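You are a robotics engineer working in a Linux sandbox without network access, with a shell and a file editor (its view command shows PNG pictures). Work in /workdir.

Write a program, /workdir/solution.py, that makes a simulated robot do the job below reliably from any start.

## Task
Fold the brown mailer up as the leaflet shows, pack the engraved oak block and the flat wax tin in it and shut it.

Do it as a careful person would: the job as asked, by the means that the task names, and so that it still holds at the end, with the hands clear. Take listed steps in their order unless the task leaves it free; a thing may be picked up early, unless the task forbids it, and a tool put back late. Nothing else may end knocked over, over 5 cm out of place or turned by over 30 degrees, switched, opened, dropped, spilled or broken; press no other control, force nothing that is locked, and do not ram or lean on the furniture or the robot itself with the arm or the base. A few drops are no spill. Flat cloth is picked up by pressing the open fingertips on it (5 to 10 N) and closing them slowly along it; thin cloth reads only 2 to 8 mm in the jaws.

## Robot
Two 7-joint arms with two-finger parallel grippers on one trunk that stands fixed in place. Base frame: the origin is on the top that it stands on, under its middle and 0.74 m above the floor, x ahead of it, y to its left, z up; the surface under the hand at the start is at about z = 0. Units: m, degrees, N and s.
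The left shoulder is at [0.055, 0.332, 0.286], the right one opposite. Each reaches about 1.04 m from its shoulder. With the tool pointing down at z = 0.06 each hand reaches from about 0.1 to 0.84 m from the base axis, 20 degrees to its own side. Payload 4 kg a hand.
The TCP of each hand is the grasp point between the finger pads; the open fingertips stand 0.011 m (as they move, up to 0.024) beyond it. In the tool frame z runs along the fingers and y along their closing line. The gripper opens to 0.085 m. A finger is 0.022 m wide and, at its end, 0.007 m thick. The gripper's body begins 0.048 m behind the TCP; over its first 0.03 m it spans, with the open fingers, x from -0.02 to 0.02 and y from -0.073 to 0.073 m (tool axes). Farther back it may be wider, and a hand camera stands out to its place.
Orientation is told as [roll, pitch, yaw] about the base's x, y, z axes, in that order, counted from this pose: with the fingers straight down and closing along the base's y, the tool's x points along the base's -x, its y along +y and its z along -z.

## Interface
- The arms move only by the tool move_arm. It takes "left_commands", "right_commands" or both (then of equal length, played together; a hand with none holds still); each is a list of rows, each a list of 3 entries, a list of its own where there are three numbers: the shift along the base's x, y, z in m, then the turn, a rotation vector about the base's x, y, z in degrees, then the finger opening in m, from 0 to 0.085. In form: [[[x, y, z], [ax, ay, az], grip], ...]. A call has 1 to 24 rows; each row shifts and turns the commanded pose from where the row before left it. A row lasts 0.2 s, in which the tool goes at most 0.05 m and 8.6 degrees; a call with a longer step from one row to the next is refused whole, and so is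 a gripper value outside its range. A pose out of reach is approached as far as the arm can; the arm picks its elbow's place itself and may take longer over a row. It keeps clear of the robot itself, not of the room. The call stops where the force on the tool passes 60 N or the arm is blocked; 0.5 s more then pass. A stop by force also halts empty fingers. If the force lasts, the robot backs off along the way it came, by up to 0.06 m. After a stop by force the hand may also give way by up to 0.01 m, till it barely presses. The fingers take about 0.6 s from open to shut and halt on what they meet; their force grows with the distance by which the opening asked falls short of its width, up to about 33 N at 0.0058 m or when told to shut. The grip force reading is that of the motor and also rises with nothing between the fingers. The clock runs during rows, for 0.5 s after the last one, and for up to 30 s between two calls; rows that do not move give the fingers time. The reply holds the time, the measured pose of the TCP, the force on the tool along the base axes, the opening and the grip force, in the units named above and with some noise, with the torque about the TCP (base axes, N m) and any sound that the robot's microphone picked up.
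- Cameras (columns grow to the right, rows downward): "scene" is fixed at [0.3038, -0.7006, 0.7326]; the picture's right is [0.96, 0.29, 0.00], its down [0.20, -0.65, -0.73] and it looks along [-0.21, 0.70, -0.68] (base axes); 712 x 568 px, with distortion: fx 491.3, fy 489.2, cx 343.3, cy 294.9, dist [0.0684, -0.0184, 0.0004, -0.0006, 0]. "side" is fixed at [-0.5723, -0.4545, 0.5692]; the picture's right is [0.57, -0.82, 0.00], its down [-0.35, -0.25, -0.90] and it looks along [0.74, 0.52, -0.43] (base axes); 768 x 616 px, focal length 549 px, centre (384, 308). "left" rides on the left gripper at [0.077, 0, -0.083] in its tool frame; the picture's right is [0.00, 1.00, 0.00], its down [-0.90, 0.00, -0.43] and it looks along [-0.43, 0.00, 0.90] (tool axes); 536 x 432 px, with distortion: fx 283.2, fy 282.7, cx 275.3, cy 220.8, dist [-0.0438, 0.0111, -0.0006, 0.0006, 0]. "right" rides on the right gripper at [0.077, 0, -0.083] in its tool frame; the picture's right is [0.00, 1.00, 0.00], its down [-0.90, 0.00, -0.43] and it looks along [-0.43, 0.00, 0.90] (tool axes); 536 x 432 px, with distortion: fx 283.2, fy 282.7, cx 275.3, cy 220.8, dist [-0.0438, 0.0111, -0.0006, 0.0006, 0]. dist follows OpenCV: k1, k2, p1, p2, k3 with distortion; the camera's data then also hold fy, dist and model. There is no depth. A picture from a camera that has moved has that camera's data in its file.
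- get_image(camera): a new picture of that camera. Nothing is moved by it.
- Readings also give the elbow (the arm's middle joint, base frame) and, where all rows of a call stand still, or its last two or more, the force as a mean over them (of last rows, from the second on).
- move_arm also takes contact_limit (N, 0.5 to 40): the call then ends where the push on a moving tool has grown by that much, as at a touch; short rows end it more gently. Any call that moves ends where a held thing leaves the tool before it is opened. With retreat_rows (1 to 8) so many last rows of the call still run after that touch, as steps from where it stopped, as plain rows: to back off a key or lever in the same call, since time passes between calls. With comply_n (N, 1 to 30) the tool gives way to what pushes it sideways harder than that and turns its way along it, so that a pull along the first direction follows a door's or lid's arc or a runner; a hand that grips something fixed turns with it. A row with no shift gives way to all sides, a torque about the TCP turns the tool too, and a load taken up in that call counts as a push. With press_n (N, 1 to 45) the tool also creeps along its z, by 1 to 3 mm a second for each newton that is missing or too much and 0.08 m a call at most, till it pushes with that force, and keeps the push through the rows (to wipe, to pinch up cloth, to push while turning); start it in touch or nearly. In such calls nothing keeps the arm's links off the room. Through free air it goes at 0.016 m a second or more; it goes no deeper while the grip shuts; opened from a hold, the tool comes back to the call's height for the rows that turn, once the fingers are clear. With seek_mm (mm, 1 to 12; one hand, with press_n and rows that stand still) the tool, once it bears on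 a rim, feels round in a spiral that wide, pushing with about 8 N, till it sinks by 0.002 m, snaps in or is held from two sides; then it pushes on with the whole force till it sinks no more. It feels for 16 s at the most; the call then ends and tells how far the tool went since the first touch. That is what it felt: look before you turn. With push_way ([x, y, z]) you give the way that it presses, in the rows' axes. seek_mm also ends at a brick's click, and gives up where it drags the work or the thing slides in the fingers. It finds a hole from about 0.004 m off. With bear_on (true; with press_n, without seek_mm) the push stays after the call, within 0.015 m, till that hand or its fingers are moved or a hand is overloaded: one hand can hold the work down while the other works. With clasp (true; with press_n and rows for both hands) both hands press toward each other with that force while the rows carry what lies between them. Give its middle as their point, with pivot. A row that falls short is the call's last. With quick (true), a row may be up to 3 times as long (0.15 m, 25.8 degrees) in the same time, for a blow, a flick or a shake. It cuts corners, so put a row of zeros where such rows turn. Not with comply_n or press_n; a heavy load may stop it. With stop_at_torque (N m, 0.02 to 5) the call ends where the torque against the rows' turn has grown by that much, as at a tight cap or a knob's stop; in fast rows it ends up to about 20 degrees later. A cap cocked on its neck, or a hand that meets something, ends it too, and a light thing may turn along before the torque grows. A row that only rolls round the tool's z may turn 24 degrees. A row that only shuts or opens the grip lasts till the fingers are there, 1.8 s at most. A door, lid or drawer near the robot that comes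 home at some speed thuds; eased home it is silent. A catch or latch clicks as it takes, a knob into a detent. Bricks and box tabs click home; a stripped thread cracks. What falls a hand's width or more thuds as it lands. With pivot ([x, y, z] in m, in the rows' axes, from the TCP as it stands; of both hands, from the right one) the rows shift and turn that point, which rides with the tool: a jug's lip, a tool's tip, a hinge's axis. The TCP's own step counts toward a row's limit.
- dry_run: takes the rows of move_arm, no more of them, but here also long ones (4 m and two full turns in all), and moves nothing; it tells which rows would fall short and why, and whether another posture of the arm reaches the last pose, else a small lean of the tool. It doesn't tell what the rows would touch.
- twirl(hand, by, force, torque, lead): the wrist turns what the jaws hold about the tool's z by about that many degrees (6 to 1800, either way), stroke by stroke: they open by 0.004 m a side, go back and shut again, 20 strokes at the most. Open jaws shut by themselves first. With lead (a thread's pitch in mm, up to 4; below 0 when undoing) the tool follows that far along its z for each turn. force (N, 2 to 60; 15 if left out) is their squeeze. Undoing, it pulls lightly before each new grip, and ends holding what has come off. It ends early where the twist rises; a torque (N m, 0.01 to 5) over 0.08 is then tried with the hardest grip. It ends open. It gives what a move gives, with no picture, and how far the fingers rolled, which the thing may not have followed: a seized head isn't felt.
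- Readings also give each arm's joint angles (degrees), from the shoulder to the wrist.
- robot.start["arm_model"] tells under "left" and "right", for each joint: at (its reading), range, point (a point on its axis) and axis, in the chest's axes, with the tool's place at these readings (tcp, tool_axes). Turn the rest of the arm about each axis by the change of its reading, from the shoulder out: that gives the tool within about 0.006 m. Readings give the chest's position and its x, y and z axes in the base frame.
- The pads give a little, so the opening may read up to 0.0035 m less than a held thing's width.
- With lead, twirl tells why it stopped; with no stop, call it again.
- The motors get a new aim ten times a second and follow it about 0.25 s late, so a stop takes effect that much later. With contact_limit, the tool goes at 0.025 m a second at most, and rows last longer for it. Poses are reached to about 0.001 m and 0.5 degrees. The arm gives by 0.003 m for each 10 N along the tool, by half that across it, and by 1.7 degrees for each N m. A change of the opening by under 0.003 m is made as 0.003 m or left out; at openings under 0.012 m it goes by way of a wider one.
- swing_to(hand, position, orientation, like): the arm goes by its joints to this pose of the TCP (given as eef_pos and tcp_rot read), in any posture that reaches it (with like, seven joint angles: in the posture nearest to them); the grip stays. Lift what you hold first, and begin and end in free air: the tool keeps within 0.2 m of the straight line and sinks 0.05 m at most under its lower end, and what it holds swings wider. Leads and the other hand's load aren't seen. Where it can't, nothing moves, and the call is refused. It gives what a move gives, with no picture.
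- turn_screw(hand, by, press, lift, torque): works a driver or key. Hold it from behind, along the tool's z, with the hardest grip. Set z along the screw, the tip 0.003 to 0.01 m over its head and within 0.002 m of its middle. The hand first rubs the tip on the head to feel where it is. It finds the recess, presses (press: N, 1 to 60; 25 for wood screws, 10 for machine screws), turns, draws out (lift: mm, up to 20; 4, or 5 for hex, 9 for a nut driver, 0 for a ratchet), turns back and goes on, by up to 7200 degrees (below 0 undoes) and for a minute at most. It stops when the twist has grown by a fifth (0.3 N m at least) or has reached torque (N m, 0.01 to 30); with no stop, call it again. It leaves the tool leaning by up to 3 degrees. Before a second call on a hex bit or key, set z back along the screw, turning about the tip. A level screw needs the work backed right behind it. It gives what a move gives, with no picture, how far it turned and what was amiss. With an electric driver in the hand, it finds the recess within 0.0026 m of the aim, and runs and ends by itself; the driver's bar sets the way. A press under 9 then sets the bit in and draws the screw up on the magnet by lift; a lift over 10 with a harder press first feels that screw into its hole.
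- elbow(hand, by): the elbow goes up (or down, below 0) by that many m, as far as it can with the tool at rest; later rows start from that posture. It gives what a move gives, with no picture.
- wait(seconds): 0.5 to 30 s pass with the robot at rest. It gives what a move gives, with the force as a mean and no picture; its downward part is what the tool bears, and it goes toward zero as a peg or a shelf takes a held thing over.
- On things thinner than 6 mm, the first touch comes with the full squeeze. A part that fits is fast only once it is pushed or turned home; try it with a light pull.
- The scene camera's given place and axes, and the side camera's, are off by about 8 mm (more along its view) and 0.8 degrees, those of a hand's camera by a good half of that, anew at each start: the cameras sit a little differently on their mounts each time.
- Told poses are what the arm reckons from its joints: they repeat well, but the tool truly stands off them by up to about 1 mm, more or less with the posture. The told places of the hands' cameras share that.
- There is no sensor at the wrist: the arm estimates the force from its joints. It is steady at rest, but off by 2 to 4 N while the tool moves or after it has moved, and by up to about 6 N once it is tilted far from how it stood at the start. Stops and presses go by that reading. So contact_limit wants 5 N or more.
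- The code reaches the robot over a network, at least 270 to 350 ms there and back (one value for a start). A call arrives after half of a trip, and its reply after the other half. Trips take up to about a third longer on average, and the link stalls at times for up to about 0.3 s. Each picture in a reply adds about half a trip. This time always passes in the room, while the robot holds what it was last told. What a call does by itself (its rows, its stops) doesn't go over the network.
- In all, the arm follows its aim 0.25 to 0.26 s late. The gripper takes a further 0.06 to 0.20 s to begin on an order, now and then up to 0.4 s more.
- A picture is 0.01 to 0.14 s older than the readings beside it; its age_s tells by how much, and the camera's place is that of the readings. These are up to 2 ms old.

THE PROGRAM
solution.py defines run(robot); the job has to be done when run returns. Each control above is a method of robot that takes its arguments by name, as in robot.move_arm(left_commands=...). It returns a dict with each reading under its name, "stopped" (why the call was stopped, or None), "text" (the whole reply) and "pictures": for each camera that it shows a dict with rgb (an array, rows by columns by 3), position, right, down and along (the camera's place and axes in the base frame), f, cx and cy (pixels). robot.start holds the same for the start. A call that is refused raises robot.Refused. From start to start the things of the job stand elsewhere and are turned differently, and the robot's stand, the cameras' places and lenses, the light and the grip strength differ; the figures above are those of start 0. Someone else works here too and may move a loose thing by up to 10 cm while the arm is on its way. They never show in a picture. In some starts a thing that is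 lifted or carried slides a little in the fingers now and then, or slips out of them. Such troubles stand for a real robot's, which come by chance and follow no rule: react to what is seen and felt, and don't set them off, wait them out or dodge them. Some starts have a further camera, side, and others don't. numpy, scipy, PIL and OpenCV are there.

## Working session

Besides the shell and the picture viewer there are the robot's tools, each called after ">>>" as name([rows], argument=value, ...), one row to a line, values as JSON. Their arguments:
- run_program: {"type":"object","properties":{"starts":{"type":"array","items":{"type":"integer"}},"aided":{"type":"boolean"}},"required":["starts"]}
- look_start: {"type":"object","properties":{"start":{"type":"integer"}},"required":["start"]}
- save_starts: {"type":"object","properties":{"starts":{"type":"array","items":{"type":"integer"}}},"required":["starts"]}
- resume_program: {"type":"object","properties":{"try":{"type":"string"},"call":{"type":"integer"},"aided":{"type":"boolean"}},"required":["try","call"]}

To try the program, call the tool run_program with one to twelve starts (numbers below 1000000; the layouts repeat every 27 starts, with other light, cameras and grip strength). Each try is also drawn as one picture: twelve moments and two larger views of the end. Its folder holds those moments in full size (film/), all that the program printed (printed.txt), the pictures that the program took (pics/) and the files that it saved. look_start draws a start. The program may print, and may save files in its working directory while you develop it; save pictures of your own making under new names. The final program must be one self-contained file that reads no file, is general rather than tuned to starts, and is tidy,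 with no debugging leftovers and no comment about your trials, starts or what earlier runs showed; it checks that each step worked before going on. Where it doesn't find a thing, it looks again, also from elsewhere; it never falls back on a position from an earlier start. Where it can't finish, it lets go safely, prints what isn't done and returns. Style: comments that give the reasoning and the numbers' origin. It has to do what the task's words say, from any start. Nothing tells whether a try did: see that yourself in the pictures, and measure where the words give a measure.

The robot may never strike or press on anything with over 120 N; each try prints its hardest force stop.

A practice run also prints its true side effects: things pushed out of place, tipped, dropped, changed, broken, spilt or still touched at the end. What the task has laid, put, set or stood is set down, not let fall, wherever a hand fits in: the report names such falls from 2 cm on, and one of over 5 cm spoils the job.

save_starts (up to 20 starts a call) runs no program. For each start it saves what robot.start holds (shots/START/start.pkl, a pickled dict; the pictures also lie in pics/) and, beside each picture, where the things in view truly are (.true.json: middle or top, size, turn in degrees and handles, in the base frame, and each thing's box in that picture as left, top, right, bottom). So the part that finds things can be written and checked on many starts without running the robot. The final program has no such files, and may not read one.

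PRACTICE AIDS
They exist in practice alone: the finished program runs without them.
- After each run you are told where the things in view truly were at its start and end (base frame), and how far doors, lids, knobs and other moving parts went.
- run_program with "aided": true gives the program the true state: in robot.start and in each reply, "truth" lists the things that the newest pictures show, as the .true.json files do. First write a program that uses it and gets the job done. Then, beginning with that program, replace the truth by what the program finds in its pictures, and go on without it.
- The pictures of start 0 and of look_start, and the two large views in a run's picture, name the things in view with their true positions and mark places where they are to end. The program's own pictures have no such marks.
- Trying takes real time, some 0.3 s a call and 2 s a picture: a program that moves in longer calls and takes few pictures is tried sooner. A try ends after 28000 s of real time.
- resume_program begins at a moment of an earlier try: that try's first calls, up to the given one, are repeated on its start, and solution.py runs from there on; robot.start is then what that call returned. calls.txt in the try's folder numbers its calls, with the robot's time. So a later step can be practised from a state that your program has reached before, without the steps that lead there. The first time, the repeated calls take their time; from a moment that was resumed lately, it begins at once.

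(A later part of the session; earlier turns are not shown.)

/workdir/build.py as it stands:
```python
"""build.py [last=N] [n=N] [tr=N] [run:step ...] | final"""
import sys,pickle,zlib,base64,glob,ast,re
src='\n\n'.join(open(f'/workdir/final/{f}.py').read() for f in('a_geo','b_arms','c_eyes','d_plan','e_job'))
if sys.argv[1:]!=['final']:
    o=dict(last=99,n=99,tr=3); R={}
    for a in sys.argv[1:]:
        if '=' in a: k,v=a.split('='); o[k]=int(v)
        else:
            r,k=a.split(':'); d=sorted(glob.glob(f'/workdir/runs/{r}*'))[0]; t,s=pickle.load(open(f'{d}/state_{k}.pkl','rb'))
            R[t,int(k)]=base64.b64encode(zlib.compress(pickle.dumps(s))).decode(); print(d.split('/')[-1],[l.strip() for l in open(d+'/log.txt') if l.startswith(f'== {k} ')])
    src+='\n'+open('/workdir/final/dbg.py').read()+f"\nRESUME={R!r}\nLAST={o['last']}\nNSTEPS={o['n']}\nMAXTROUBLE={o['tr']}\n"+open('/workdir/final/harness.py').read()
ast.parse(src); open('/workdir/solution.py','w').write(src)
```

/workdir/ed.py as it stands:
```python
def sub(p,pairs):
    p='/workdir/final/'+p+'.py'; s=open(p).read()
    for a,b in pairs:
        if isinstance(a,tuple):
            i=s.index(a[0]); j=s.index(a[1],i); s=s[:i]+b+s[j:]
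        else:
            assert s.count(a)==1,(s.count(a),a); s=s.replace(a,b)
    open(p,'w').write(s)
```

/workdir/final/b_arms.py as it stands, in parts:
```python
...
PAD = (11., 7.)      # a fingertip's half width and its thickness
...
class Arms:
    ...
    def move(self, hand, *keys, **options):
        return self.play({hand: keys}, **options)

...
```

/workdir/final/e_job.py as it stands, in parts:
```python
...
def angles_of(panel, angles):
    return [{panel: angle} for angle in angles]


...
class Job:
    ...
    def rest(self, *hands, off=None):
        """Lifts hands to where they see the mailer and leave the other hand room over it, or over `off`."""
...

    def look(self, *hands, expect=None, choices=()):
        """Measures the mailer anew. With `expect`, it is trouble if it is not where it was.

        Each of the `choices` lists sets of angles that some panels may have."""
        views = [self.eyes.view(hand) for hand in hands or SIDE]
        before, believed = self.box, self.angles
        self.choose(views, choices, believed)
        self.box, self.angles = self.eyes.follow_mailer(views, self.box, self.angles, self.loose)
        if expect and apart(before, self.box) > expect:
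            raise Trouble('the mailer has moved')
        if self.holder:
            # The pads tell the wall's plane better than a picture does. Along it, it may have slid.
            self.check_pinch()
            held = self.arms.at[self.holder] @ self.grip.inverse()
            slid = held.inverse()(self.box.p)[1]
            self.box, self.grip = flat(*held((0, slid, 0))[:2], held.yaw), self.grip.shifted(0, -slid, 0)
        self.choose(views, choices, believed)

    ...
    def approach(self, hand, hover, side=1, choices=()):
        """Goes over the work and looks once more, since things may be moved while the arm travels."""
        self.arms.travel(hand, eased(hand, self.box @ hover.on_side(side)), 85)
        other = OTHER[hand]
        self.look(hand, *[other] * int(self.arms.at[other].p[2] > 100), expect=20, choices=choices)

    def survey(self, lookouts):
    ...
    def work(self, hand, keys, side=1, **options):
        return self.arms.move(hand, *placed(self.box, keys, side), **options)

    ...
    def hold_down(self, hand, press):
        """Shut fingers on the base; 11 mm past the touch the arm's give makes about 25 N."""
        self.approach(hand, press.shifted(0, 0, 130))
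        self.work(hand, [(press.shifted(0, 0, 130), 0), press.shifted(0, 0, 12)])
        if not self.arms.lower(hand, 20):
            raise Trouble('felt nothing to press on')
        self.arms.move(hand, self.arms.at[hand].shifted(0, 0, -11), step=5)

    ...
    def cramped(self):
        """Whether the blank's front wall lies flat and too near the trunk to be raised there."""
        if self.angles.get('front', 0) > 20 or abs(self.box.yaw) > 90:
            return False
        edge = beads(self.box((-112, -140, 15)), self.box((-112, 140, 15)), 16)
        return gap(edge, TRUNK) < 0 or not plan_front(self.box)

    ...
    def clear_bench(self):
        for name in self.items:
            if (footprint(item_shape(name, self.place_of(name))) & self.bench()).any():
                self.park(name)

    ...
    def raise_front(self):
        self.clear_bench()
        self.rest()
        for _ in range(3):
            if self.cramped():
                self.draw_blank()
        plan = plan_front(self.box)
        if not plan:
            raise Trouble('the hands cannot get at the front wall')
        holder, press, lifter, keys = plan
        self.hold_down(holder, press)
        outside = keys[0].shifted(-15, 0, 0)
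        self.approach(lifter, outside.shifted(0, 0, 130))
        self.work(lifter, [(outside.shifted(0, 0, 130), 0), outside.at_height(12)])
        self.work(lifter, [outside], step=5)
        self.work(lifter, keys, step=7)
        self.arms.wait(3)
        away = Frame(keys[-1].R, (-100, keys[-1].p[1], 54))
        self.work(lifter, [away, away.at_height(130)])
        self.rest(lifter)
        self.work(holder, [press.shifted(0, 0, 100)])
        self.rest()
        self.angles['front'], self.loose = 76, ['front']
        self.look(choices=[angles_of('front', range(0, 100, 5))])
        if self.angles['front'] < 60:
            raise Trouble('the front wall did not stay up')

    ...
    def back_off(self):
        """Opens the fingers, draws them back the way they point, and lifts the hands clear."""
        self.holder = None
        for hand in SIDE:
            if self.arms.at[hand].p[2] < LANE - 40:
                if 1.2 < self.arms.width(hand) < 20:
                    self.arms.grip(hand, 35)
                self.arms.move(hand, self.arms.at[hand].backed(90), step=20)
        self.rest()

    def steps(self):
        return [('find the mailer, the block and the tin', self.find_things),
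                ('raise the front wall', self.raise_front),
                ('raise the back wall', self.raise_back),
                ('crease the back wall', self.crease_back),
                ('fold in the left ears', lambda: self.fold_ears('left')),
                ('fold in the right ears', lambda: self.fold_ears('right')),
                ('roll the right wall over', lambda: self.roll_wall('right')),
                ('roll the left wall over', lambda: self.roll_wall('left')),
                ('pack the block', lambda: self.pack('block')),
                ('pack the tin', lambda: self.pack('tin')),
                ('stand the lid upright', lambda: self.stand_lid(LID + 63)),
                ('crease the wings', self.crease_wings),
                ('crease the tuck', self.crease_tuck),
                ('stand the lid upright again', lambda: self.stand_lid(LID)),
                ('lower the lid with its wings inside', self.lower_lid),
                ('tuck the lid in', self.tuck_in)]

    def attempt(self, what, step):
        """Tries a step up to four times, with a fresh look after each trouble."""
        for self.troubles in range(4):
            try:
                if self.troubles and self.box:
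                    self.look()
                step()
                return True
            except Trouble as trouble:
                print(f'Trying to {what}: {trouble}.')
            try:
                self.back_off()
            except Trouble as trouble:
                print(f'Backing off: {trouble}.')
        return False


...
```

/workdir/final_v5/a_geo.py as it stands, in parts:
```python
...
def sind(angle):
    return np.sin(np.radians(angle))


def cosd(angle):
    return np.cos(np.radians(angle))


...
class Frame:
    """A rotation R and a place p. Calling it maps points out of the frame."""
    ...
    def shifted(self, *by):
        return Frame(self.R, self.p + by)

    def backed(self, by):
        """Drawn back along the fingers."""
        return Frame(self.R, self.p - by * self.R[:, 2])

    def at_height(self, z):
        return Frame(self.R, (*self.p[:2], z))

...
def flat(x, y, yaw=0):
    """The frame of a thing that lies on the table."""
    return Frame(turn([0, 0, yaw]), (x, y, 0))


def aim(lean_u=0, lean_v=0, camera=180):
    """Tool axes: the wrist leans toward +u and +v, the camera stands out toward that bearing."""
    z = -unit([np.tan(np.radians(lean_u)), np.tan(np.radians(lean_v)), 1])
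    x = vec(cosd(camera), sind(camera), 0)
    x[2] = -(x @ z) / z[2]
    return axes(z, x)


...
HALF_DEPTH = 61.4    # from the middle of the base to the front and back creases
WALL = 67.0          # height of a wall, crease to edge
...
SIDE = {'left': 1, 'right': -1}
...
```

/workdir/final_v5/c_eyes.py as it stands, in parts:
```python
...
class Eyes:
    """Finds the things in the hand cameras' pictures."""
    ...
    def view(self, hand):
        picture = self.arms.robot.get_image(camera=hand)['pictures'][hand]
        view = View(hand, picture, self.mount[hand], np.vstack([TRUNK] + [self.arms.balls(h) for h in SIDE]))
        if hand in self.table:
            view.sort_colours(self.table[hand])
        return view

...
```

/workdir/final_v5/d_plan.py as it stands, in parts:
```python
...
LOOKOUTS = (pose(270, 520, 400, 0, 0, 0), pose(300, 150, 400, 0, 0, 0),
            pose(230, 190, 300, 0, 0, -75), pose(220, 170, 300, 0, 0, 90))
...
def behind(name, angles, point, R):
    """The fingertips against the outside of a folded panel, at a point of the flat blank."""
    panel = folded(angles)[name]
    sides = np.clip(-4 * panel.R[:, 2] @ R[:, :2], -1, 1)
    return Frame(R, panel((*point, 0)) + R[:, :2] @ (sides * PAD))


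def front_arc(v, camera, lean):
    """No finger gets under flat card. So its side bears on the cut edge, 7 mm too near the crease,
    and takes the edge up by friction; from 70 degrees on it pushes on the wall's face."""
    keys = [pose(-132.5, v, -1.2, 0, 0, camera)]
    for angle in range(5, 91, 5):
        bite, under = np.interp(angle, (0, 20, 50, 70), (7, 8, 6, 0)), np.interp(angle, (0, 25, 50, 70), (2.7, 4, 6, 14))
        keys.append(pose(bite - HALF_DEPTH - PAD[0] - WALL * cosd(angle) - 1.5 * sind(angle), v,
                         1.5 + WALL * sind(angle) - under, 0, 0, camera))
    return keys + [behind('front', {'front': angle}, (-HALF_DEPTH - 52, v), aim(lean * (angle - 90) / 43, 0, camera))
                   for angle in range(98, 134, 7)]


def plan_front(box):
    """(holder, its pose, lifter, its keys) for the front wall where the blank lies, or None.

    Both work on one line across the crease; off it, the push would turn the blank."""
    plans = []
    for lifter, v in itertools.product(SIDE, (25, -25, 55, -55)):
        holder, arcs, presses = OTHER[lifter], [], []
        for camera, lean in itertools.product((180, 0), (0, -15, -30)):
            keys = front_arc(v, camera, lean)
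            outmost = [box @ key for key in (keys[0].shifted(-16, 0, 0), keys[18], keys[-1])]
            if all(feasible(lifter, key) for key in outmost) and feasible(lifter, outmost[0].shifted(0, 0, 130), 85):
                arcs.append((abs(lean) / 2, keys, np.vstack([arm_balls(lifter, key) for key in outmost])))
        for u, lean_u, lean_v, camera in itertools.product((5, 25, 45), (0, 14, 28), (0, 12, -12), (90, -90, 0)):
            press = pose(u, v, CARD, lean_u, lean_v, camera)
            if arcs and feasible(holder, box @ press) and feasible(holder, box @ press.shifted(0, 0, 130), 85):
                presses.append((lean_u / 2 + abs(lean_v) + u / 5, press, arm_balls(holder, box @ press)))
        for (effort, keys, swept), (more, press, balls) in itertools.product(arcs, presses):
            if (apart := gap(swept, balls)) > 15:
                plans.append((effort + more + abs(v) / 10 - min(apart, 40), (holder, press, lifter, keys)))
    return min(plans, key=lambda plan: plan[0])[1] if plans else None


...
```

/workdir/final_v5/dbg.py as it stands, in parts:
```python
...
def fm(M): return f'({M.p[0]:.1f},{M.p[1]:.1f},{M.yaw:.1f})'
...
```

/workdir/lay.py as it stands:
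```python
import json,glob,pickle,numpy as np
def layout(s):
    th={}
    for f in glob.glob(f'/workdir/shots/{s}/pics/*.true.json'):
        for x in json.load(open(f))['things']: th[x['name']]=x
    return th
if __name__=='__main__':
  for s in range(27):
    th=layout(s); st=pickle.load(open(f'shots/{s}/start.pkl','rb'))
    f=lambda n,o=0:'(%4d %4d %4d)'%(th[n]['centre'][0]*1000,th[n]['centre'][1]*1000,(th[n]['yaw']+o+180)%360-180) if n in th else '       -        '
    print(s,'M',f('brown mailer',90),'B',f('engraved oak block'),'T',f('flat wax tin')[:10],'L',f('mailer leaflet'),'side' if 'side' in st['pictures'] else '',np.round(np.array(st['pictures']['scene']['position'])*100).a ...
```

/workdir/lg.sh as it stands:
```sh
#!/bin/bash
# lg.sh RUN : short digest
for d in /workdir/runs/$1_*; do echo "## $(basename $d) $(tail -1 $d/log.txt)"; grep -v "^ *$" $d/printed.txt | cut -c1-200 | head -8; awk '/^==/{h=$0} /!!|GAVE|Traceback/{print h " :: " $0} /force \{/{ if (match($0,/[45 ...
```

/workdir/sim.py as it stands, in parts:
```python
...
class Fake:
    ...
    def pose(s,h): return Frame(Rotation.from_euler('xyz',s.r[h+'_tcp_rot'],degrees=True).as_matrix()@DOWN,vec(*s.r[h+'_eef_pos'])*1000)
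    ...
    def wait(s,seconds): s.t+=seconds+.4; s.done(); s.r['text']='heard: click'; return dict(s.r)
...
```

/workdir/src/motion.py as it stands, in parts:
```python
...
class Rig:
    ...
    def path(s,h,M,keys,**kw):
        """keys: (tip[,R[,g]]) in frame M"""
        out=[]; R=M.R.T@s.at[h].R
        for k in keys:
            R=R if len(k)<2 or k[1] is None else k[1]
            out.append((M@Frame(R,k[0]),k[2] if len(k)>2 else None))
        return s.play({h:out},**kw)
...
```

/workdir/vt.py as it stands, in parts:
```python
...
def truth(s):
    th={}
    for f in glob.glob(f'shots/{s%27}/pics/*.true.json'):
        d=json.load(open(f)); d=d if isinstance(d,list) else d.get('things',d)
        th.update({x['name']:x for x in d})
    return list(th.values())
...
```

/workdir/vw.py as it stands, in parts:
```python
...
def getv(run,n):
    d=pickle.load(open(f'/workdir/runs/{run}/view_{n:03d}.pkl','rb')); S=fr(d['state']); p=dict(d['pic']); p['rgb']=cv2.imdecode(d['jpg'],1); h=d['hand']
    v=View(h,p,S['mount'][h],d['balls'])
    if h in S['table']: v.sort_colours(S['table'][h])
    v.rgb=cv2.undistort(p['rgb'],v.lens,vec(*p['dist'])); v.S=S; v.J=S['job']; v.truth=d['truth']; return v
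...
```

```bash
cd /workdir; ./lg.sh 075; cut -c1-200 runs/075_start3/log.txt; sed -n '/== 1/,/== 2/p' runs/075_start4/log.txt | head -32| cut -c1-200;  sed -n '/== 1 /,/== 2/p' runs/075_start1/log.txt | head -14| cut -c1-200
```

```text
## 075_start1 end call 479 t 1348.1
Trying to raise the front wall: the tin is not in the fingers.
DONE
== 1 raise the front wall call 17 t 59.4 :: !! trouble at call 41 
## 075_start3 end call 77 t 208.8
Trying to raise the front wall: stopped in row 4 (right hand): the force on the tool passed its limit at 60 N (the readings are from after the stop); the commanded pose is now the measured one.
Backing off: out of reach.
Trying to raise the front wall: the mailer is not to be made out in the pictures.
Backing off: out of reach.
Trying to raise the front wall: the mailer is not to be made out in the pictures.
Backing off: out of reach.
Trying to raise the front wall: the mailer is not to be made out in the pictures.
== 1 raise the front wall call 17 t 58.9 ::    call 64 force {'left': array([-5.4,  2.5, 21. ]), 'right': array([ 0.9, -5.2, 41. ])}
== 1 raise the front wall call 17 t 58.9 :: !! trouble at call 65 
== 1 raise the front wall call 17 t 58.9 :: !! trouble at call 71 
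== 1 raise the front wall call 17 t 58.9 :: !! trouble at call 74 
== 1 raise the front wall call 17 t 58.9 :: !! trouble at call 77 
## 075_start4 end call 481 t 1314.5
Trying to raise the front wall: the front wall did not stay up.
DONE
== 1 raise the front wall call 17 t 55.1 :: !! trouble at call 60 
== 6 roll the right wall over call 247 t 695.8 ::    call 268 force {'left': array([ 0.9,  1.1, -0.8]), 'right': array([-3.2, -6. , 40.3])}
## 075_start6 end call 436 t 1250.5
DONE
## 075_start7 end call 460 t 1318.3
DONE
## 075_start8 end call 451 t 1255.9
DONE
== 0 find the mailer, the block and the tin call 0 t 0.0
  item block c17 (208.4,-478.3,22.1) | true [ 207. -478.   10.] -158.0
  item tin c17 (49.1,237.6,3.4) | true [ 50. 234.  10.] -102.0
 found c17 t59 (197.8,-142.1,-161.2)  | err(-1.7,0.7,-0.2) true 
== 1 raise the front wall call 17 t 58.9
 >park c17 block
  item block c22 (206.0,-478.5,22.0) | true [ 207. -478.   10.] -158.0
   call 28 move_arm: stopped in row 9 (right hand): the force on the tool changed by as much as was asked; the commanded pose now l []
 >park c33 tin
  item tin c38 (48.7,244.1,1.8) | true [ 50. 234.  10.] -102.0
   call 45 move_arm: stopped in row 9 (right hand): the force on the tool changed by as much as was asked; the commanded pose now l []
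 look lr 0s  c55 t172 (198.4,-141.2,-161.5)  | err(-2.5,-0.0,-0.5) true 
   call 57 move_arm: stopped in row 4 (left hand): the force on the tool changed by as much as was asked; the commanded pose now li []
 look r 0s  c61 t185 (195.2,-143.4,-161.0)  | err(1.2,1.0,-0.0) true 
   call 64 force {'left': array([-5.4,  2.5, 21. ]), 'right': array([ 0.9, -5.2, 41. ])}
   call 65 move_arm: stopped in row 4 (right hand): the force on the tool passed its limit at 60 N (the readings are from after the []
!! trouble at call 65 
   call 69 move_arm: None []
 look  1s  c71 t202 (195.2,-143.4,-161.0)  | err(-62.4,1.0,-3.0) true front=61
!! trouble at call 71 
   call 72 move_arm: None []
 look  1s  c74 t206 (195.2,-143.4,-161.0)  | err(-62.4,1.0,-3.0) true 
!! trouble at call 74 
   call 75 move_arm: None []
 look  1s  c77 t209 (195.2,-143.4,-161.0)  | err(-62.4,1.0,-3.0) true 
!! trouble at call 77 
end call 77 t 208.8
== 1 raise the front wall call 17 t 55.1
 >park c17 block
  item block c22 (67.5,-149.6,4.5) | true [  70. -149.   10.] -175.0
   call 29 move_arm: stopped in row 9 (left hand): the force on the tool changed by as much as was asked; the commanded pose now li []
 look rl 0s  c39 t124 (207.2,178.6,156.3)  | err(2.4,2.6,0.3) true 
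   call 41 move_arm: stopped in row 4 (right hand): the force on the tool changed by as much as was asked; the commanded pose now l []
 look l 0s  c45 t137 (206.8,180.6,156.4)  | err(3.3,1.3,0.4) true 
 look  0s [front=10|front=10] c60 t179 (203.8,182.7,155.9) front=10 | err(1.8,1.4,-0.1) true front=10
!! trouble at call 60 
 look  0s  c62 t179 (203.7,182.7,155.9) front=9 | err(1.9,1.3,-0.1) true 
 look rl 0s  c66 t198 (203.2,182.1,155.8) front=8 | err(2.2,2.1,-0.2) true 
   call 68 move_arm: stopped in row 4 (right hand): the force on the tool changed by as much as was asked; the commanded pose now l []
 look l 0s  c72 t210 (202.5,184.6,155.9) front=8 | err(3.6,0.5,-0.1) true 
 look  0s [front=75|front=75] c87 t252 (201.6,184.8,155.4) front=75 | err(1.6,1.9,0.4) true front=75
== 2 raise the back wall call 87 t 252.1
== 10 stand the lid upright call 347 t 957.7
 >pinch c347 right [-61.4 -55.   35. ] 90
 look rl 0s  c351 t967 (223.2,19.2,0.1) lid=-36 | err(0.5,-0.9,0.1) true 
 >carry c354 (212.0,55.0,0.0)
 look l 0s  c357 t978 (212.0,55.4,0.0) lid=-39 | err(-0.4,-1.2,0.0) true 
 look l 0s [lid=1|lid=-3] c365 t1018 (212.0,56.1,0.0) lid=1 | err(-0.5,-0.5,0.0) true back=91 lid=-3
== 11 crease the wings call 365 t 1017.5
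 >carry c366 (222.0,20.0,0.0)
 look  0s  c374 t1036 (220.3,20.0,0.2) lid=0 | err(-1.7,-0.4,0.2) true 
 look  1s [lw=60|lw=59] [rw=60|rw=59] c391 t1088 (219.5,20.3,0.5) lid=3 | err(-2.1,-0.4,0.5) true lw=59 rw=59
== 12 crease the tuck call 391 t 1088.5
 >pinch c391 right [-61.4 -55.   35. ] 90
 look rl 0s  c395 t1099 (220.3,20.6,-0.5) lid=4 | err(-1.4,0.1,-0.5) true 
 >carry c398 (212.0,55.0,0.0)
 look l 0s  c401 t1110 (212.0,53.3,0.0) lid=2 | err(0.5,-0.5,0.0) true 
 look l 0s [tuck=50|tuck=1] c414 t1150 (212.0,52.6,0.0) lid=-13 | err(0.3,-1.2,0.0) true lid=-15
== 13 stand the lid upright again call 414 t 1149.5
== 1 raise the front wall call 17 t 59.4
 >park c17 block
  item block c22 (353.1,368.2,113.0) | true [353. 367.  10.] -67.0
   call 28 move_arm: stopped in row 9 (left hand): the force on the tool changed by as much as was asked; the commanded pose now li []
 >park c33 tin
  item tin c38 (256.3,-181.9,-0.1) | true [ 255. -182.   10.] -105.0
!! trouble at call 41 
 look  0s  c48 t135 (135.5,45.3,3.0)  | err(-1.2,-0.6,-0.0) true 
  item tin c65 (245.1,-267.5,0.2) | true [ 245. -268.   10.] -100.0
 >park c65 tin
  item tin c70 (240.4,-269.9,-0.2) | true [ 245. -268.   10.] -100.0
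   call 76 move_arm: stopped in row 9 (right hand): the force on the tool changed by as much as was asked; the commanded pose now l []
 >draw_blank c82
 look  0s  c88 t264 (135.4,45.3,3.2)  | err(-1.3,-0.6,0.2) true 
```

View /workdir/runs/075_start3/film.png

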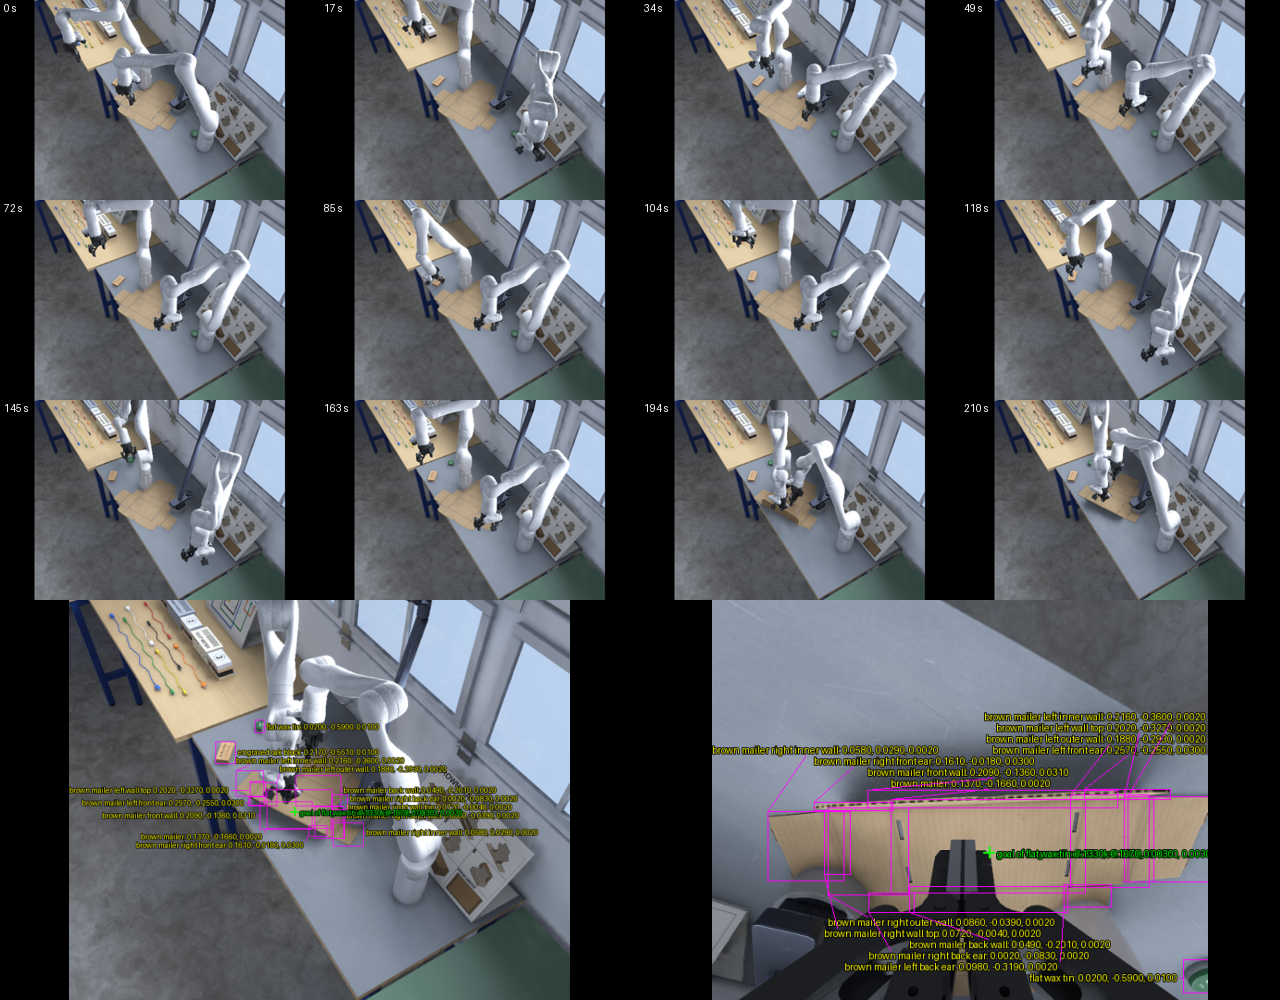

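```bash
cd /workdir; cat > /tmp/p2.py <<'E'
import sys; sys.path.insert(0,'/workdir')
from ed import sub
sub('d_plan',[(("def front_arc(","def plan_front("),'''def front_strokes(v, camera, lean):
    """No finger gets under flat card. So its side bears on the cut edge, 7 mm too near the crease,
    and takes the edge up by friction. That leaves the edge off the table, and a second stroke can
    go deep enough that the tip cannot ride up onto the edge as the wall comes upright."""
    def edge(angle, bite, under):
        return pose(bite - HALF_DEPTH - PAD[0] - WALL * cosd(angle) - 1.5 * sind(angle), v,
                    1.5 + WALL * sind(angle) - under, 0, 0, camera)

    first = [edge(angle, 7 + angle / 30, 2.7 + angle / 20) for angle in range(0, 36, 5)]
    second = [edge(25, -8, 5), edge(10, -9, 12)]
    second += [edge(angle, np.interp(angle, (25, 65), (6, 0)), 12 + angle / 30) for angle in range(10, 91, 5)]
    push = [behind('front', {'front': angle}, (-HALF_DEPTH - 52, v), aim(lean * (angle - 90) / 43, 0, camera))
            for angle in range(98, 134, 7)]
    return first, second, push


'''),
("its pose, lifter, its keys)","its pose, lifter, its strokes)"),
("""            keys = front_arc(v, camera, lean)
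            outmost = [box @ key for key in (keys[0].shifted(-16, 0, 0), keys[18], keys[-1])]
""","""            first, second, push = strokes = front_strokes(v, camera, lean)
            outmost = [box @ key for key in (first[0].shifted(-16, 0, 0), second[-1], push[-1])]
"""),
("arcs.append((abs(lean) / 2, keys, ","arcs.append((abs(lean) / 2, strokes, "),
("for (effort, keys, swept), (more","for (effort, strokes, swept), (more"),
("(holder, press, lifter, keys)))","(holder, press, lifter, strokes)))"),
])
sub('e_job',[
(("        holder, press, lifter, keys = plan","        self.work(lifter, [away, away.at"),'''        holder, press, lifter, (first, second, push) = plan
        self.hold_down(holder, press)
        outside = first[0].shifted(-15, 0, 0)
        self.approach(lifter, outside.shifted(0, 0, 130))
        self.work(lifter, [(outside.shifted(0, 0, 130), 0), outside.at_height(12)])
        self.work(lifter, [outside], step=5)
        self.angles['front'], self.loose = 45, ['front']
        for stroke in (first, second + push):
            self.work(lifter, stroke, step=7)
            self.arms.wait(3)
        away = Frame(push[-1].R, (-100, push[-1].p[1], 54))
'''),
("        self.angles['front'], self.loose = 76, ['front']\n","        self.angles['front'] = 76\n"),
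("""        self.clear_bench()
        self.rest()
        for _ in range(3):
            if self.cramped():""","""        self.clear_bench()
        self.rest()
        if self.angles.get('front', 0) > 55:   # enough for the pinch that follows
            return
        for _ in range(3):
            if self.cramped():"""),
("    def look(self, *hands, expect=None, choices=()):","    def look(self, *hands, expect=None, choices=(), views=None):"),
("        views = [self.eyes.view(hand) for hand in hands or SIDE]\n        before,","        views = views or [self.eyes.view(hand) for hand in hands or SIDE]\n        before,"),
(("                self.arms.move(hand, self.arms.at[hand].backed(90), step=20)","    def steps("),'''                self.arms.move(hand, self.arms.at[hand].backed(90), step=20, contact_limit=25)
        self.rest()

    def take_stock(self):
        """After trouble the loose panels may have any angle, and the mailer may be out of view."""
        choices = [angles_of(name, range(-48 * (name == 'lid'), 97, 6)) for name in self.loose]
        try:
            self.look(choices=choices)
        except Trouble:
            views = self.survey(LOOKOUTS)
            self.rest()
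            self.look(choices=choices, views=views)

'''),
("                if self.troubles and self.box:\n                    self.look()","                if self.troubles and self.box:\n                    self.take_stock()"),
])
E
python3 /tmp/p2.py; python3 sim.py 3 4 0 2>&1 | cut -c1-200 | head; python3 build.py tr=3 last=1
cat > t21.py <<'E'
from vw import *
# can the stock-taking find the wall at 61 deg / shifted blank?  (views of 075_start4 after the wall was raised, belief disturbed)
run='075_start4'; V=[getv(run,86),getv(run,87)]
for du,dv,dy,f in((0,0,0,45),(60,0,3,45),(-60,30,10,45),(60,0,3,0),(90,-40,-20,45)):
    j=Job.__new__(Job); vars(j).update(V[0].J); j.box=j.box@flat(du,dv,dy); j.angles={'front':f}; j.eyes=Eyes.__new__(Eyes)
    try: j.look(views=V,choices=[angles_of('front',range(0,97,6))]); print(fm(j.box),j.angles,V[0].truth[0])
    except Trouble as e: print(e)
E
python3 t21.py
```

```text
3 (196.0,-142.0,-161.0) block>[ 216. -552.] tin>[  20. -580.] pr25 pr-45 pl45 pr-45 block>box tin>box pr-55 pr-55 909 cpu5
4 (210.4,180.0,156.0) block>[244. 540.] pr0 pr25 pr25 pr-45 pl45 pr-45 block>box tin>box pr-55 pr-55 940 cpu5
0 (201.3,154.9,-9.0) tin>[272. 484.] cage pr25 pr-45 pl45 pr-45 block>box tin>box pr-55 pr-55 907 cpu5
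('crease the back wall', 'l', 'wall') (0, 3, array([259., 214.,  36.])) 3
('fold in the left ears', 'r', 'trunk') (-10, 3, array([124.,  23.,   5.])) 3
('crease the tuck', 'l', 'other') (-7, 3, array([359.,  85., 144.])) 3
(201.7,184.8,155.5) {'front': 78} [np.float64(203.84644884708996), np.float64(185.86725909445443), np.float64(155.0)]
(200.9,184.9,155.3) {'front': 78} [np.float64(203.84644884708996), np.float64(185.86725909445443), np.float64(155.0)]
(202.2,184.4,155.7) {'front': 78} [np.float64(203.84644884708996), np.float64(185.86725909445443), np.float64(155.0)]
(200.7,184.8,155.3) {'front': 78} [np.float64(203.84644884708996), np.float64(185.86725909445443), np.float64(155.0)]
(200.7,184.5,155.3) {'front': 78} [np.float64(203.84644884708996), np.float64(185.86725909445443), np.float64(155.0)]
```

>>> run_program(starts=[3,4,5,10], aided=true)

```text
start 3: the program ran to its end; ended at 232 s after 78 calls; force stops 0; side effects: none; picture: runs/076_start3/film.png
truly, at the start (base frame, m): brown mailer middle [0.196, -0.142, 0.002], turned 109.0 degrees; engraved oak block middle [0.207, -0.478, 0.01], turned -158.0 degrees; brown mailer inside top [0.192, -0.143, 0.003], turned 109.0 degrees; flat wax tin middle [0.05, 0.234, 0.01], turned -102.0 degrees; brown mailer front wall middle [0.286, -0.111, 0.002], turned to 0.0 degrees (shut 90.0, open 0.0); brown mailer right front ear middle [0.244, 0.009, 0.002], turned to -0.0 degrees (shut 90.0, open 0.0); brown mailer left front ear middle [0.326, -0.233, 0.002], turned to -0.0 degrees (shut 90.0, open 0.0); brown mailer right outer wall middle [0.152, -0.012, 0.002], turned to 0.0 degrees (shut 90.0, open 0.0); brown mailer right wall top middle [0.14, 0.023, 0.002], turned to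 0.0 degrees (shut 90.0, open 0.0); brown mailer left inner wall middle [0.263, -0.341, 0.002], turned to 0.0 degrees (shut 90.0, open 0.0); brown mailer right inner wall middle [0.129, 0.057, 0.002], turned to 0.0 degrees (shut 90.0, open 0.0); brown mailer left outer wall middle [0.24, -0.272, 0.002], turned to 0.0 degrees (shut 90.0, open 0.0); brown mailer left wall top middle [0.252, -0.307, 0.002], turned to 0.0 degrees (shut 90.0, open 0.0)
truly, at the end (base frame, m): brown mailer middle [0.193, -0.144, 0.002], turned 109.0 degrees; engraved oak block middle [0.217, -0.552, 0.01], turned -135.0 degrees; brown mailer inside top [0.189, -0.145, 0.003], turned 109.0 degrees; flat wax tin middle [0.019, -0.589, 0.01], turned -117.0 degrees; brown mailer left front ear middle [0.303, -0.241, 0.032], turned to -0.0 degrees (shut 90.0, open 0.0); brown mailer left inner wall middle [0.262, -0.342, 0.002], turned to -0.0 degrees (shut 90.0, open 0.0); brown mailer left wall top middle [0.251, -0.308, 0.002], turned to -0.0 degrees (shut 90.0, open 0.0); brown mailer left outer wall middle [0.238, -0.273, 0.002], turned to 0.3 degrees (shut 90.0, open 0.0); brown mailer left back ear middle [0.147, -0.295, 0.002], turned to 0.0 degrees (shut 90.0, open 0.0); brown mailer front wall middle [0.261, -0.12, 0.033], turned to 72.3 degrees (shut 90.0, open 0.0); brown mailer right front ear middle [0.219, 0.0, 0.032], turned to -0.0 degrees (shut 90.0, open 0.0); brown mailer left lid wing middle [0.053, -0.317, 0.002], turned to 0.0 degrees (shut 90.0, open 0.0); brown mailer right inner wall middle [0.124, 0.054, 0.002], turned to -0.0 degrees (shut 90.0, open 0.0)
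truly, parts that move: brown mailer front wall turns from 90 (shut) to 0 (open) degrees: 0 at the start, 0 to 127.8 on the way, 72.3 at the end; brown mailer right front ear turns from 90 (shut) to 0 (open) degrees: -0 at the start, -0 to -0 on the way, -0 at the end; brown mailer left front ear turns from 90 (shut) to 0 (open) degrees: -0 at the start, -0 to -0 on the way, -0 at the end; brown mailer right outer wall turns from 90 (shut) to 0 (open) degrees: 0 at the start, 0 to 0.6 on the way, 0.4 at the end; brown mailer right wall top turns from 90 (shut) to 0 (open) degrees: 0 at the start, 0 to 0 on the way, -0 at the end; brown mailer left inner wall turns from 90 (shut) to 0 (open) degrees: 0 at the start, 0 to 0 on the way, -0 at the end; brown mailer right inner wall turns from 90 (shut) to 0 (open) degrees: 0 at the start, 0 to 0 on the way, -0 at the end; brown mailer left outer wall turns from 90 (shut) to 0 (open) degrees: 0 at the start, 0 to 0.3 on the way, 0.3 at the end

start 4: the program ran to its end; ended at 189 s after 62 calls; force stops 0; side effects: none; picture: runs/076_start4/film.png
truly, at the start (base frame, m): brown mailer middle [0.21, 0.18, 0.002], turned 66.0 degrees; engraved oak block middle [0.07, -0.149, 0.01], turned -175.0 degrees; brown mailer inside top [0.207, 0.182, 0.003], turned 66.0 degrees; flat wax tin middle [0.14, 0.617, 0.01], turned 138.0 degrees; mailer leaflet middle [-0.107, 0.618, 0.133], turned 82.0 degrees; brown mailer front wall middle [0.297, 0.142, 0.002], turned to 0.0 degrees (shut 90.0, open 0.0); brown mailer left front ear middle [0.245, 0.026, 0.002], turned to -0.0 degrees (shut 90.0, open 0.0); brown mailer right front ear middle [0.347, 0.26, 0.002], turned to -0.0 degrees (shut 90.0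, open 0.0); brown mailer left outer wall middle [0.156, 0.054, 0.002], turned to 0.0 degrees (shut 90.0, open 0.0); brown mailer left wall top middle [0.141, 0.021, 0.002], turned to 0.0 degrees (shut 90.0, open 0.0); brown mailer left inner wall middle [0.126, -0.013, 0.002], turned to 0.0 degrees (shut 90.0, open 0.0); brown mailer right outer wall middle [0.265, 0.306, 0.002], turned to 0.0 degrees (shut 90.0, open 0.0); brown mailer right wall top middle [0.28, 0.339, 0.002], turned to 0.0 degrees (shut 90.0, open 0.0); brown mailer back wall middle [0.123, 0.218, 0.002], turned to -0.0 degrees (shut 90.0, open 0.0); brown mailer left back ear middle [0.074, 0.101, 0.002], turned to 0.0 degrees (shut 90.0, open 0.0); brown mailer right inner wall middle [0.294, 0.373, 0.002], turned to 0.0 degrees (shut 90.0, open 0.0)
truly, at the end (base frame, m): brown mailer middle [0.206, 0.183, 0.002], turned 66.0 degrees; engraved oak block middle [0.247, 0.54, 0.01], turned -180.0 degrees; brown mailer inside top [0.202, 0.185, 0.003], turned 66.0 degrees; flat wax tin middle [0.14, 0.617, 0.01], turned 138.0 degrees; brown mailer right front ear middle [0.323, 0.271, 0.032], turned to -0.0 degrees (shut 90.0, open 0.0); brown mailer right inner wall middle [0.292, 0.375, 0.002], turned to -0.0 degrees (shut 90.0, open 0.0); brown mailer right wall top middle [0.277, 0.342, 0.002], turned to -0.0 degrees (shut 90.0, open 0.0); brown mailer right outer wall middle [0.262, 0.308, 0.002], turned to 0.2 degrees (shut 90.0, open 0.0); brown mailer right back ear middle [0.172, 0.338, 0.002], turned to 0.0 degrees (shut 90.0, open 0.0); brown mailer front wall middle [0.271, 0.154, 0.033], turned to 72.5 degrees (shut 90.0, open 0.0); brown mailer right lid wing middle [0.081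, 0.367, 0.002], turned to -0.0 degrees (shut 90.0, open 0.0); brown mailer back wall middle [0.119, 0.222, 0.002], turned to 0.0 degrees (shut 90.0, open 0.0); brown mailer left front ear middle [0.219, 0.038, 0.032], turned to 0.0 degrees (shut 90.0, open 0.0)
truly, parts that move: brown mailer front wall turns from 90 (shut) to 0 (open) degrees: 0 at the start, 0 to 128.3 on the way, 72.5 at the end; brown mailer left front ear turns from 90 (shut) to 0 (open) degrees: -0 at the start, -0 to -0 on the way, 0 at the end; brown mailer right front ear turns from 90 (shut) to 0 (open) degrees: -0 at the start, -0 to -0 on the way, -0 at the end; brown mailer left outer wall turns from 90 (shut) to 0 (open) degrees: 0 at the start, 0 to 0.8 on the way, 0.2 at the end; brown mailer left wall top turns from 90 (shut) to 0 (open) degrees: 0 at the start, 0 to 0 on the way, -0 at the end; brown mailer left inner wall turns from 90 (shut) to 0 (open) degrees: 0 at the start, 0 to 0 on the way, -0 at the end; brown mailer right outer wall turns from 90 (shut) to 0 (open) degrees: 0 at the start, 0 to 0.6 on the way, 0.2 at the end; brown mailer right wall top turns from 90 (shut) to 0 (open) degrees: 0 at the start, 0 to 0 on the way, -0 at the end

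start 5: the program ran to its end; ended at 324 s after 110 calls; force stops 0; side effects: none; picture: runs/076_start5/film.png
truly, at the start (base frame, m): brown mailer middle [0.173, -0.08, 0.002], turned 88.0 degrees; engraved oak block middle [0.209, -0.435, 0.01], turned -59.0 degrees; brown mailer inside top [0.169, -0.08, 0.003], turned 88.0 degrees; flat wax tin middle [0.084, 0.156, 0.01], turned 90.0 degrees; brown mailer front wall middle [0.268, -0.083, 0.002], turned to 0.0 degrees (shut 90.0, open 0.0); brown mailer right front ear middle [0.271, 0.044, 0.002], turned to -0.0 degrees (shut 90.0, open 0.0); brown mailer left front ear middle [0.263, -0.211, 0.002], turned to -0.0 degrees (shut 90.0, open 0.0); brown mailer right outer wall middle [0.177, 0.057, 0.002], turned to 0.0 degrees (shut 90.0, open 0.0); brown mailer right wall top middle [0.178, 0.093, 0.002], turned to 0.0 degrees (shut 90.0, open 0.0); brown mailer right inner wall middle [0.179, 0.13, 0.002], turned to 0.0 degrees (shut 90.0, open 0.0); brown mailer left outer wall middle [0.17, -0.217, 0.002], turned to 0.0 degrees (shut 90.0, open 0.0); brown mailer left inner wall middle [0.167, -0.29, 0.002], turned to 0.0 degrees (shut 90.0, open 0.0); brown mailer left wall top middle [0.169, -0.254, 0.002], turned to 0.0 degrees (shut 90.0, open 0.0); brown mailer back wall middle [0.078, -0.078, 0.002], turned to -0.0 degrees (shut 90.0, open 0.0); brown mailer right back ear middle [0.083, 0.05, 0.002], turned to 0.0 degrees (shut 90.0, open 0.0)
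truly, at the end (base frame, m): brown mailer middle [0.171, -0.082, 0.002], turned 89.0 degrees; engraved oak block middle [0.189, -0.552, 0.01], turned -90.0 degrees; brown mailer inside top [0.167, -0.082, 0.003], turned 89.0 degrees; flat wax tin middle [0.02, -0.581, 0.01], turned 96.0 degrees; brown mailer left front ear middle [0.239, -0.21, 0.032], turned to 0.0 degrees (shut 90.0, open 0.0); brown mailer left inner wall middle [0.167, -0.292, 0.002], turned to -0.0 degrees (shut 90.0, open 0.0); brown mailer left wall top middle [0.168, -0.255, 0.002], turned to -0.0 degrees (shut 90.0, open 0.0); brown mailer right front ear middle [0.244, 0.045, 0.032], turned to -0.0 degrees (shut 90.0, open 0.0); brown mailer left outer wall middle [0.168, -0.219, 0.002], turned to 0.2 degrees (shut 90.0, open 0.0); brown mailer right inner wall middle [0.175, 0.129, 0.002], turned to -0.0 degrees (shut 90.0, open 0.0); brown mailer front wall middle [0.242, -0.083, 0.033], turned to 73.3 degrees (shut 90.0, open 0.0); brown mailer right wall top middle [0.174, 0.092, 0.002], turned to -0.0 degrees (shut 90.0, open 0.0); brown mailer right outer wall middle [0.174, 0.055, 0.002], turned to 0.1 degrees (shut 90.0, open 0.0); brown mailer left back ear middle [0.075, -0.207, 0.002], turned to 0.1 degrees (shut 90.0, open 0.0)
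truly, parts that move: brown mailer front wall turns from 90 (shut) to 0 (open) degrees: 0 at the start, 0 to 129.5 on the way, 73.3 at the end; brown mailer right front ear turns from 90 (shut) to 0 (open) degrees: -0 at the start, -0 to -0 on the way, -0 at the end; brown mailer left front ear turns from 90 (shut) to 0 (open) degrees: -0 at the start, -0 to -0 on the way, 0 at the end; brown mailer right outer wall turns from 90 (shut) to 0 (open) degrees: 0 at the start, 0 to 0.1 on the way, 0.1 at the end; brown mailer right wall top turns from 90 (shut) to 0 (open) degrees: 0 at the start, 0 to 0 on the way, -0 at the end; brown mailer right inner wall turns from 90 (shut) to 0 (open) degrees: 0 at the start, 0 to 0 on the way, -0 at the end; brown mailer left outer wall turns from 90 (shut) to 0 (open) degrees: 0 at the start, 0 to 0.3 on the way, 0.2 at the end; brown mailer left inner wall turns from 90 (shut) to 0 (open) degrees: 0 at the start, 0 to 0 on the way, -0 at the end
Trying to raise the front wall: the block is not in the fingers.

start 10: the program ran to its end; ended at 446 s after 148 calls; force stops 1, the hardest at 60 N; side effects: sample mailer is still touched; picture: runs/076_start10/film.png
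truly, at the start (base frame, m): brown mailer middle [0.205, -0.094, 0.002], turned 63.0 degrees; engraved oak block middle [0.194, -0.449, 0.01], turned -10.0 degrees; brown mailer inside top [0.201, -0.092, 0.003], turned 63.0 degrees; flat wax tin middle [0.151, 0.205, 0.01], turned -43.0 degrees; brown mailer right front ear middle [0.346, -0.023, 0.002], turned to -0.0 degrees (shut 90.0, open 0.0); brown mailer front wall middle [0.289, -0.137, 0.002], turned to 0.0 degrees (shut 90.0, open 0.0); brown mailer right inner wall middle [0.3, 0.093, 0.002], turned to 0.0 degrees (shut 90.0, open 0.0); brown mailer right wall top middle [0.283, 0.061, 0.002], turned to 0.0 degrees (shut 90.0, open 0.0); brown mailer right outer wall middle [0.267, 0.028, 0.002], turned to 0.0 degrees (shut 90.0, open 0.0)
truly, at the end (base frame, m): brown mailer middle [0.2, -0.091, 0.002], turned 63.0 degrees; engraved oak block middle [0.189, -0.553, 0.01], turned -45.0 degrees; brown mailer inside top [0.197, -0.09, 0.003], turned 63.0 degrees; flat wax tin middle [0.02, -0.581, 0.01], turned -40.0 degrees; brown mailer back wall middle [0.116, -0.048, 0.002], turned to 0.0 degrees (shut 90.0, open 0.0); brown mailer front wall middle [0.285, -0.134, 0.002], turned to 0.8 degrees (shut 90.0, open 0.0); brown mailer left back ear middle [0.059, -0.163, 0.002], turned to 0.0 degrees (shut 90.0, open 0.0); brown mailer left front ear middle [0.226, -0.248, 0.002], turned to 0.0 degrees (shut 90.0, open 0.0); brown mailer left outer wall middle [0.138, -0.214, 0.002], turned to 0.1 degrees (shut 90.0, open 0.0); brown mailer lid middle [0.032, -0.006, 0.002], turned to 0.0 degrees (shut 90.0, open 0.0); brown mailer left wall top middle [0.121, -0.246, 0.002], turned to -0.0 degrees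 (shut 90.0, open 0.0); brown mailer right front ear middle [0.342, -0.02, 0.002], turned to -0.0 degrees (shut 90.0, open 0.0); brown mailer right back ear middle [0.175, 0.065, 0.002], turned to 0.0 degrees (shut 90.0, open 0.0); brown mailer left lid wing middle [-0.021, -0.11, 0.002], turned to 0.0 degrees (shut 90.0, open 0.0); brown mailer right outer wall middle [0.262, 0.031, 0.002], turned to 0.1 degrees (shut 90.0, open 0.0); brown mailer left inner wall middle [0.105, -0.279, 0.002], turned to -0.0 degrees (shut 90.0, open 0.0)
truly, parts that move: brown mailer right front ear turns from 90 (shut) to 0 (open) degrees: -0 at the start, -0 to -0 on the way, -0 at the end; brown mailer front wall turns from 90 (shut) to 0 (open) degrees: 0 at the start, 0 to 0.8 on the way, 0.8 at the end; brown mailer right inner wall turns from 90 (shut) to 0 (open) degrees: 0 at the start, 0 to 0 on the way, 0 at the end; brown mailer right wall top turns from 90 (shut) to 0 (open) degrees: 0 at the start, 0 to 0 on the way, 0 at the end; brown mailer right outer wall turns from 90 (shut) to 0 (open) degrees: 0 at the start, 0 to 0.1 on the way, 0.1 at the end; brown mailer right back ear turns from 90 (shut) to 0 (open) degrees: 0 at the start, 0 to 0 on the way, 0 at the end; brown mailer left front ear turns from 90 (shut) to 0 (open) degrees: -0 at the start, -0 to -0 on the way, 0 at the end; brown mailer right lid wing turns from 90 (shut) to 0 (open) degrees: 0 at the start, 0 to 0 on the way, -0 at the end
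Trying to raise the front wall: the fingers met something on their way down to the block.
Trying to raise the front wall: the block is not in the fingers.
Trying to raise the front wall: the tin is not in the fingers.
Trying to raise the front wall: stopped in row 6 (right hand): the force on the tool passed its limit at 60 N (the readings are from after the stop); the commanded pose is now the measured one.
```

```bash
cd /workdir; cut -c1-200 runs/076_start10/log.txt; grep -c "force {" runs/076_start{3,4,5}/log.txt; grep -A8 -B3 '!!' runs/076_start5/log.txt | cut -c1-160; python3 - <<'E'
from lay import layout
import collections
c=collections.defaultdict(list)
for n in range(27):
    for k,x in layout(n).items():
        if not k.startswith('brown'): c[k].append(n)
print(dict(c))
for n in c.get('sample mailer',[]): print(n,layout(n)['sample mailer'])
E
```

```text
== 0 find the mailer, the block and the tin call 0 t 0.0
  item block c17 (191.9,-450.2,170.6) | true [ 194. -449.   10.] -10.0
  item tin c17 (147.5,206.2,0.7) | true [151. 205.  10.] -43.0
 found c17 t57 (202.3,-93.4,153.2)  | err(2.3,0.5,0.2) true 
== 1 raise the front wall call 17 t 56.9
 >park c17 block
  item block c22 (192.8,-448.9,170.4) | true [ 194. -449.   10.] -10.0
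   call 24 move_arm: stopped in row 2 (right hand): the force on the tool changed by as much as was asked; the commanded pose now l []
!! trouble at call 24 
 look  0s  c29 t96 (201.8,-93.6,153.2)  | err(2.6,0.9,0.2) true 
 >park c29 block
  item block c33 (175.3,-392.7,167.7) | true [ 177. -393.   10.] -13.0
  item block c38 (175.9,-392.9,167.4) | true [ 177. -393.   10.] -13.0
   call 42 move_arm: stopped in row 16 (right hand): the held thing left the tool; the commanded pose is now the measured one []
!! trouble at call 43 
 look  0s  c49 t148 (202.0,-93.3,153.2)  | err(2.7,0.5,0.2) true 
  item block c66 (198.7,-479.0,136.4) | true [ 199. -478.   10.] -44.0
 >park c66 block
  item block c71 (197.7,-477.3,136.3) | true [ 199. -478.   10.] -44.0
   call 77 move_arm: stopped in row 9 (right hand): the force on the tool changed by as much as was asked; the commanded pose now l []
 >park c82 tin
  item tin c87 (150.7,205.0,1.2) | true [151. 205.  10.] -43.0
   call 91 move_arm: stopped in row 8 (right hand): the held thing left the tool; the commanded pose is now the measured one []
!! trouble at call 93 
 look  0s  c100 t301 (201.7,-93.6,153.2)  | err(2.7,0.9,0.2) true 
  item tin c117 (236.8,166.0,1.9) | true [240. 164.  10.] -41.0
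 >park c117 tin
  item tin c122 (238.3,165.1,1.7) | true [240. 164.  10.] -41.0
   call 129 move_arm: stopped in row 9 (right hand): the force on the tool changed by as much as was asked; the commanded pose now l []
 look rl 0s  c139 t428 (202.4,-93.7,153.3)  | err(2.1,0.8,0.3) true 
   call 141 move_arm: stopped in row 4 (right hand): the force on the tool changed by as much as was asked; the commanded pose now l []
 look l 0s  c145 t440 (200.1,-92.5,153.2)  | err(4.6,0.7,0.2) true 
   call 148 move_arm: stopped in row 6 (right hand): the force on the tool passed its limit at 60 N (the readings are from after the []
!! trouble at call 148 
end call 148 t 446.2
runs/076_start3/log.txt:0
runs/076_start4/log.txt:0
runs/076_start5/log.txt:0
== 1 raise the front wall call 17 t 58.7
 >park c17 block
  item block c22 (209.6,-434.9,121.3) | true [ 209. -435.   10.] -59.0
!! trouble at call 25 
 look  0s  c31 t96 (173.9,-81.3,178.4)  | err(-0.5,1.0,0.4) true 
  item block c48 (112.4,-450.5,125.5) | true [ 111. -450.   10.] -54.0
 >park c48 block
  item block c53 (111.3,-449.2,125.7) | true [ 111. -450.   10.] -54.0
   call 59 move_arm: stopped in row 9 (right hand): the force on the tool changed by as much as was asked; the commanded pose now l []
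 >park c64 tin
  item tin c69 (85.8,155.4,1.0) | true [ 84. 156.  10.] 90.0
   call 77 move_arm: stopped in row 9 (right hand): the force on the tool changed by as much as was asked; the commanded pose now l []
{'engraved oak block': [0, 1, 2, 3, 4, 5, 6, 7, 8, 9, 10, 11, 12, 13, 14, 15, 16, 17, 18, 19, 20, 21, 22, 23, 24, 25, 26], 'flat wax tin': [0, 1, 2, 3, 4, 5, 6, 7, 8, 9, 10, 11, 12, 13, 14, 15, 16, 17, 18, 19, 20, 21, 22, 23, 24, 25, 26], 'mailer leaflet': [0, 1, 2, 4, 6, 7, 9, 11, 12, 16, 18, 20, 25]}
```

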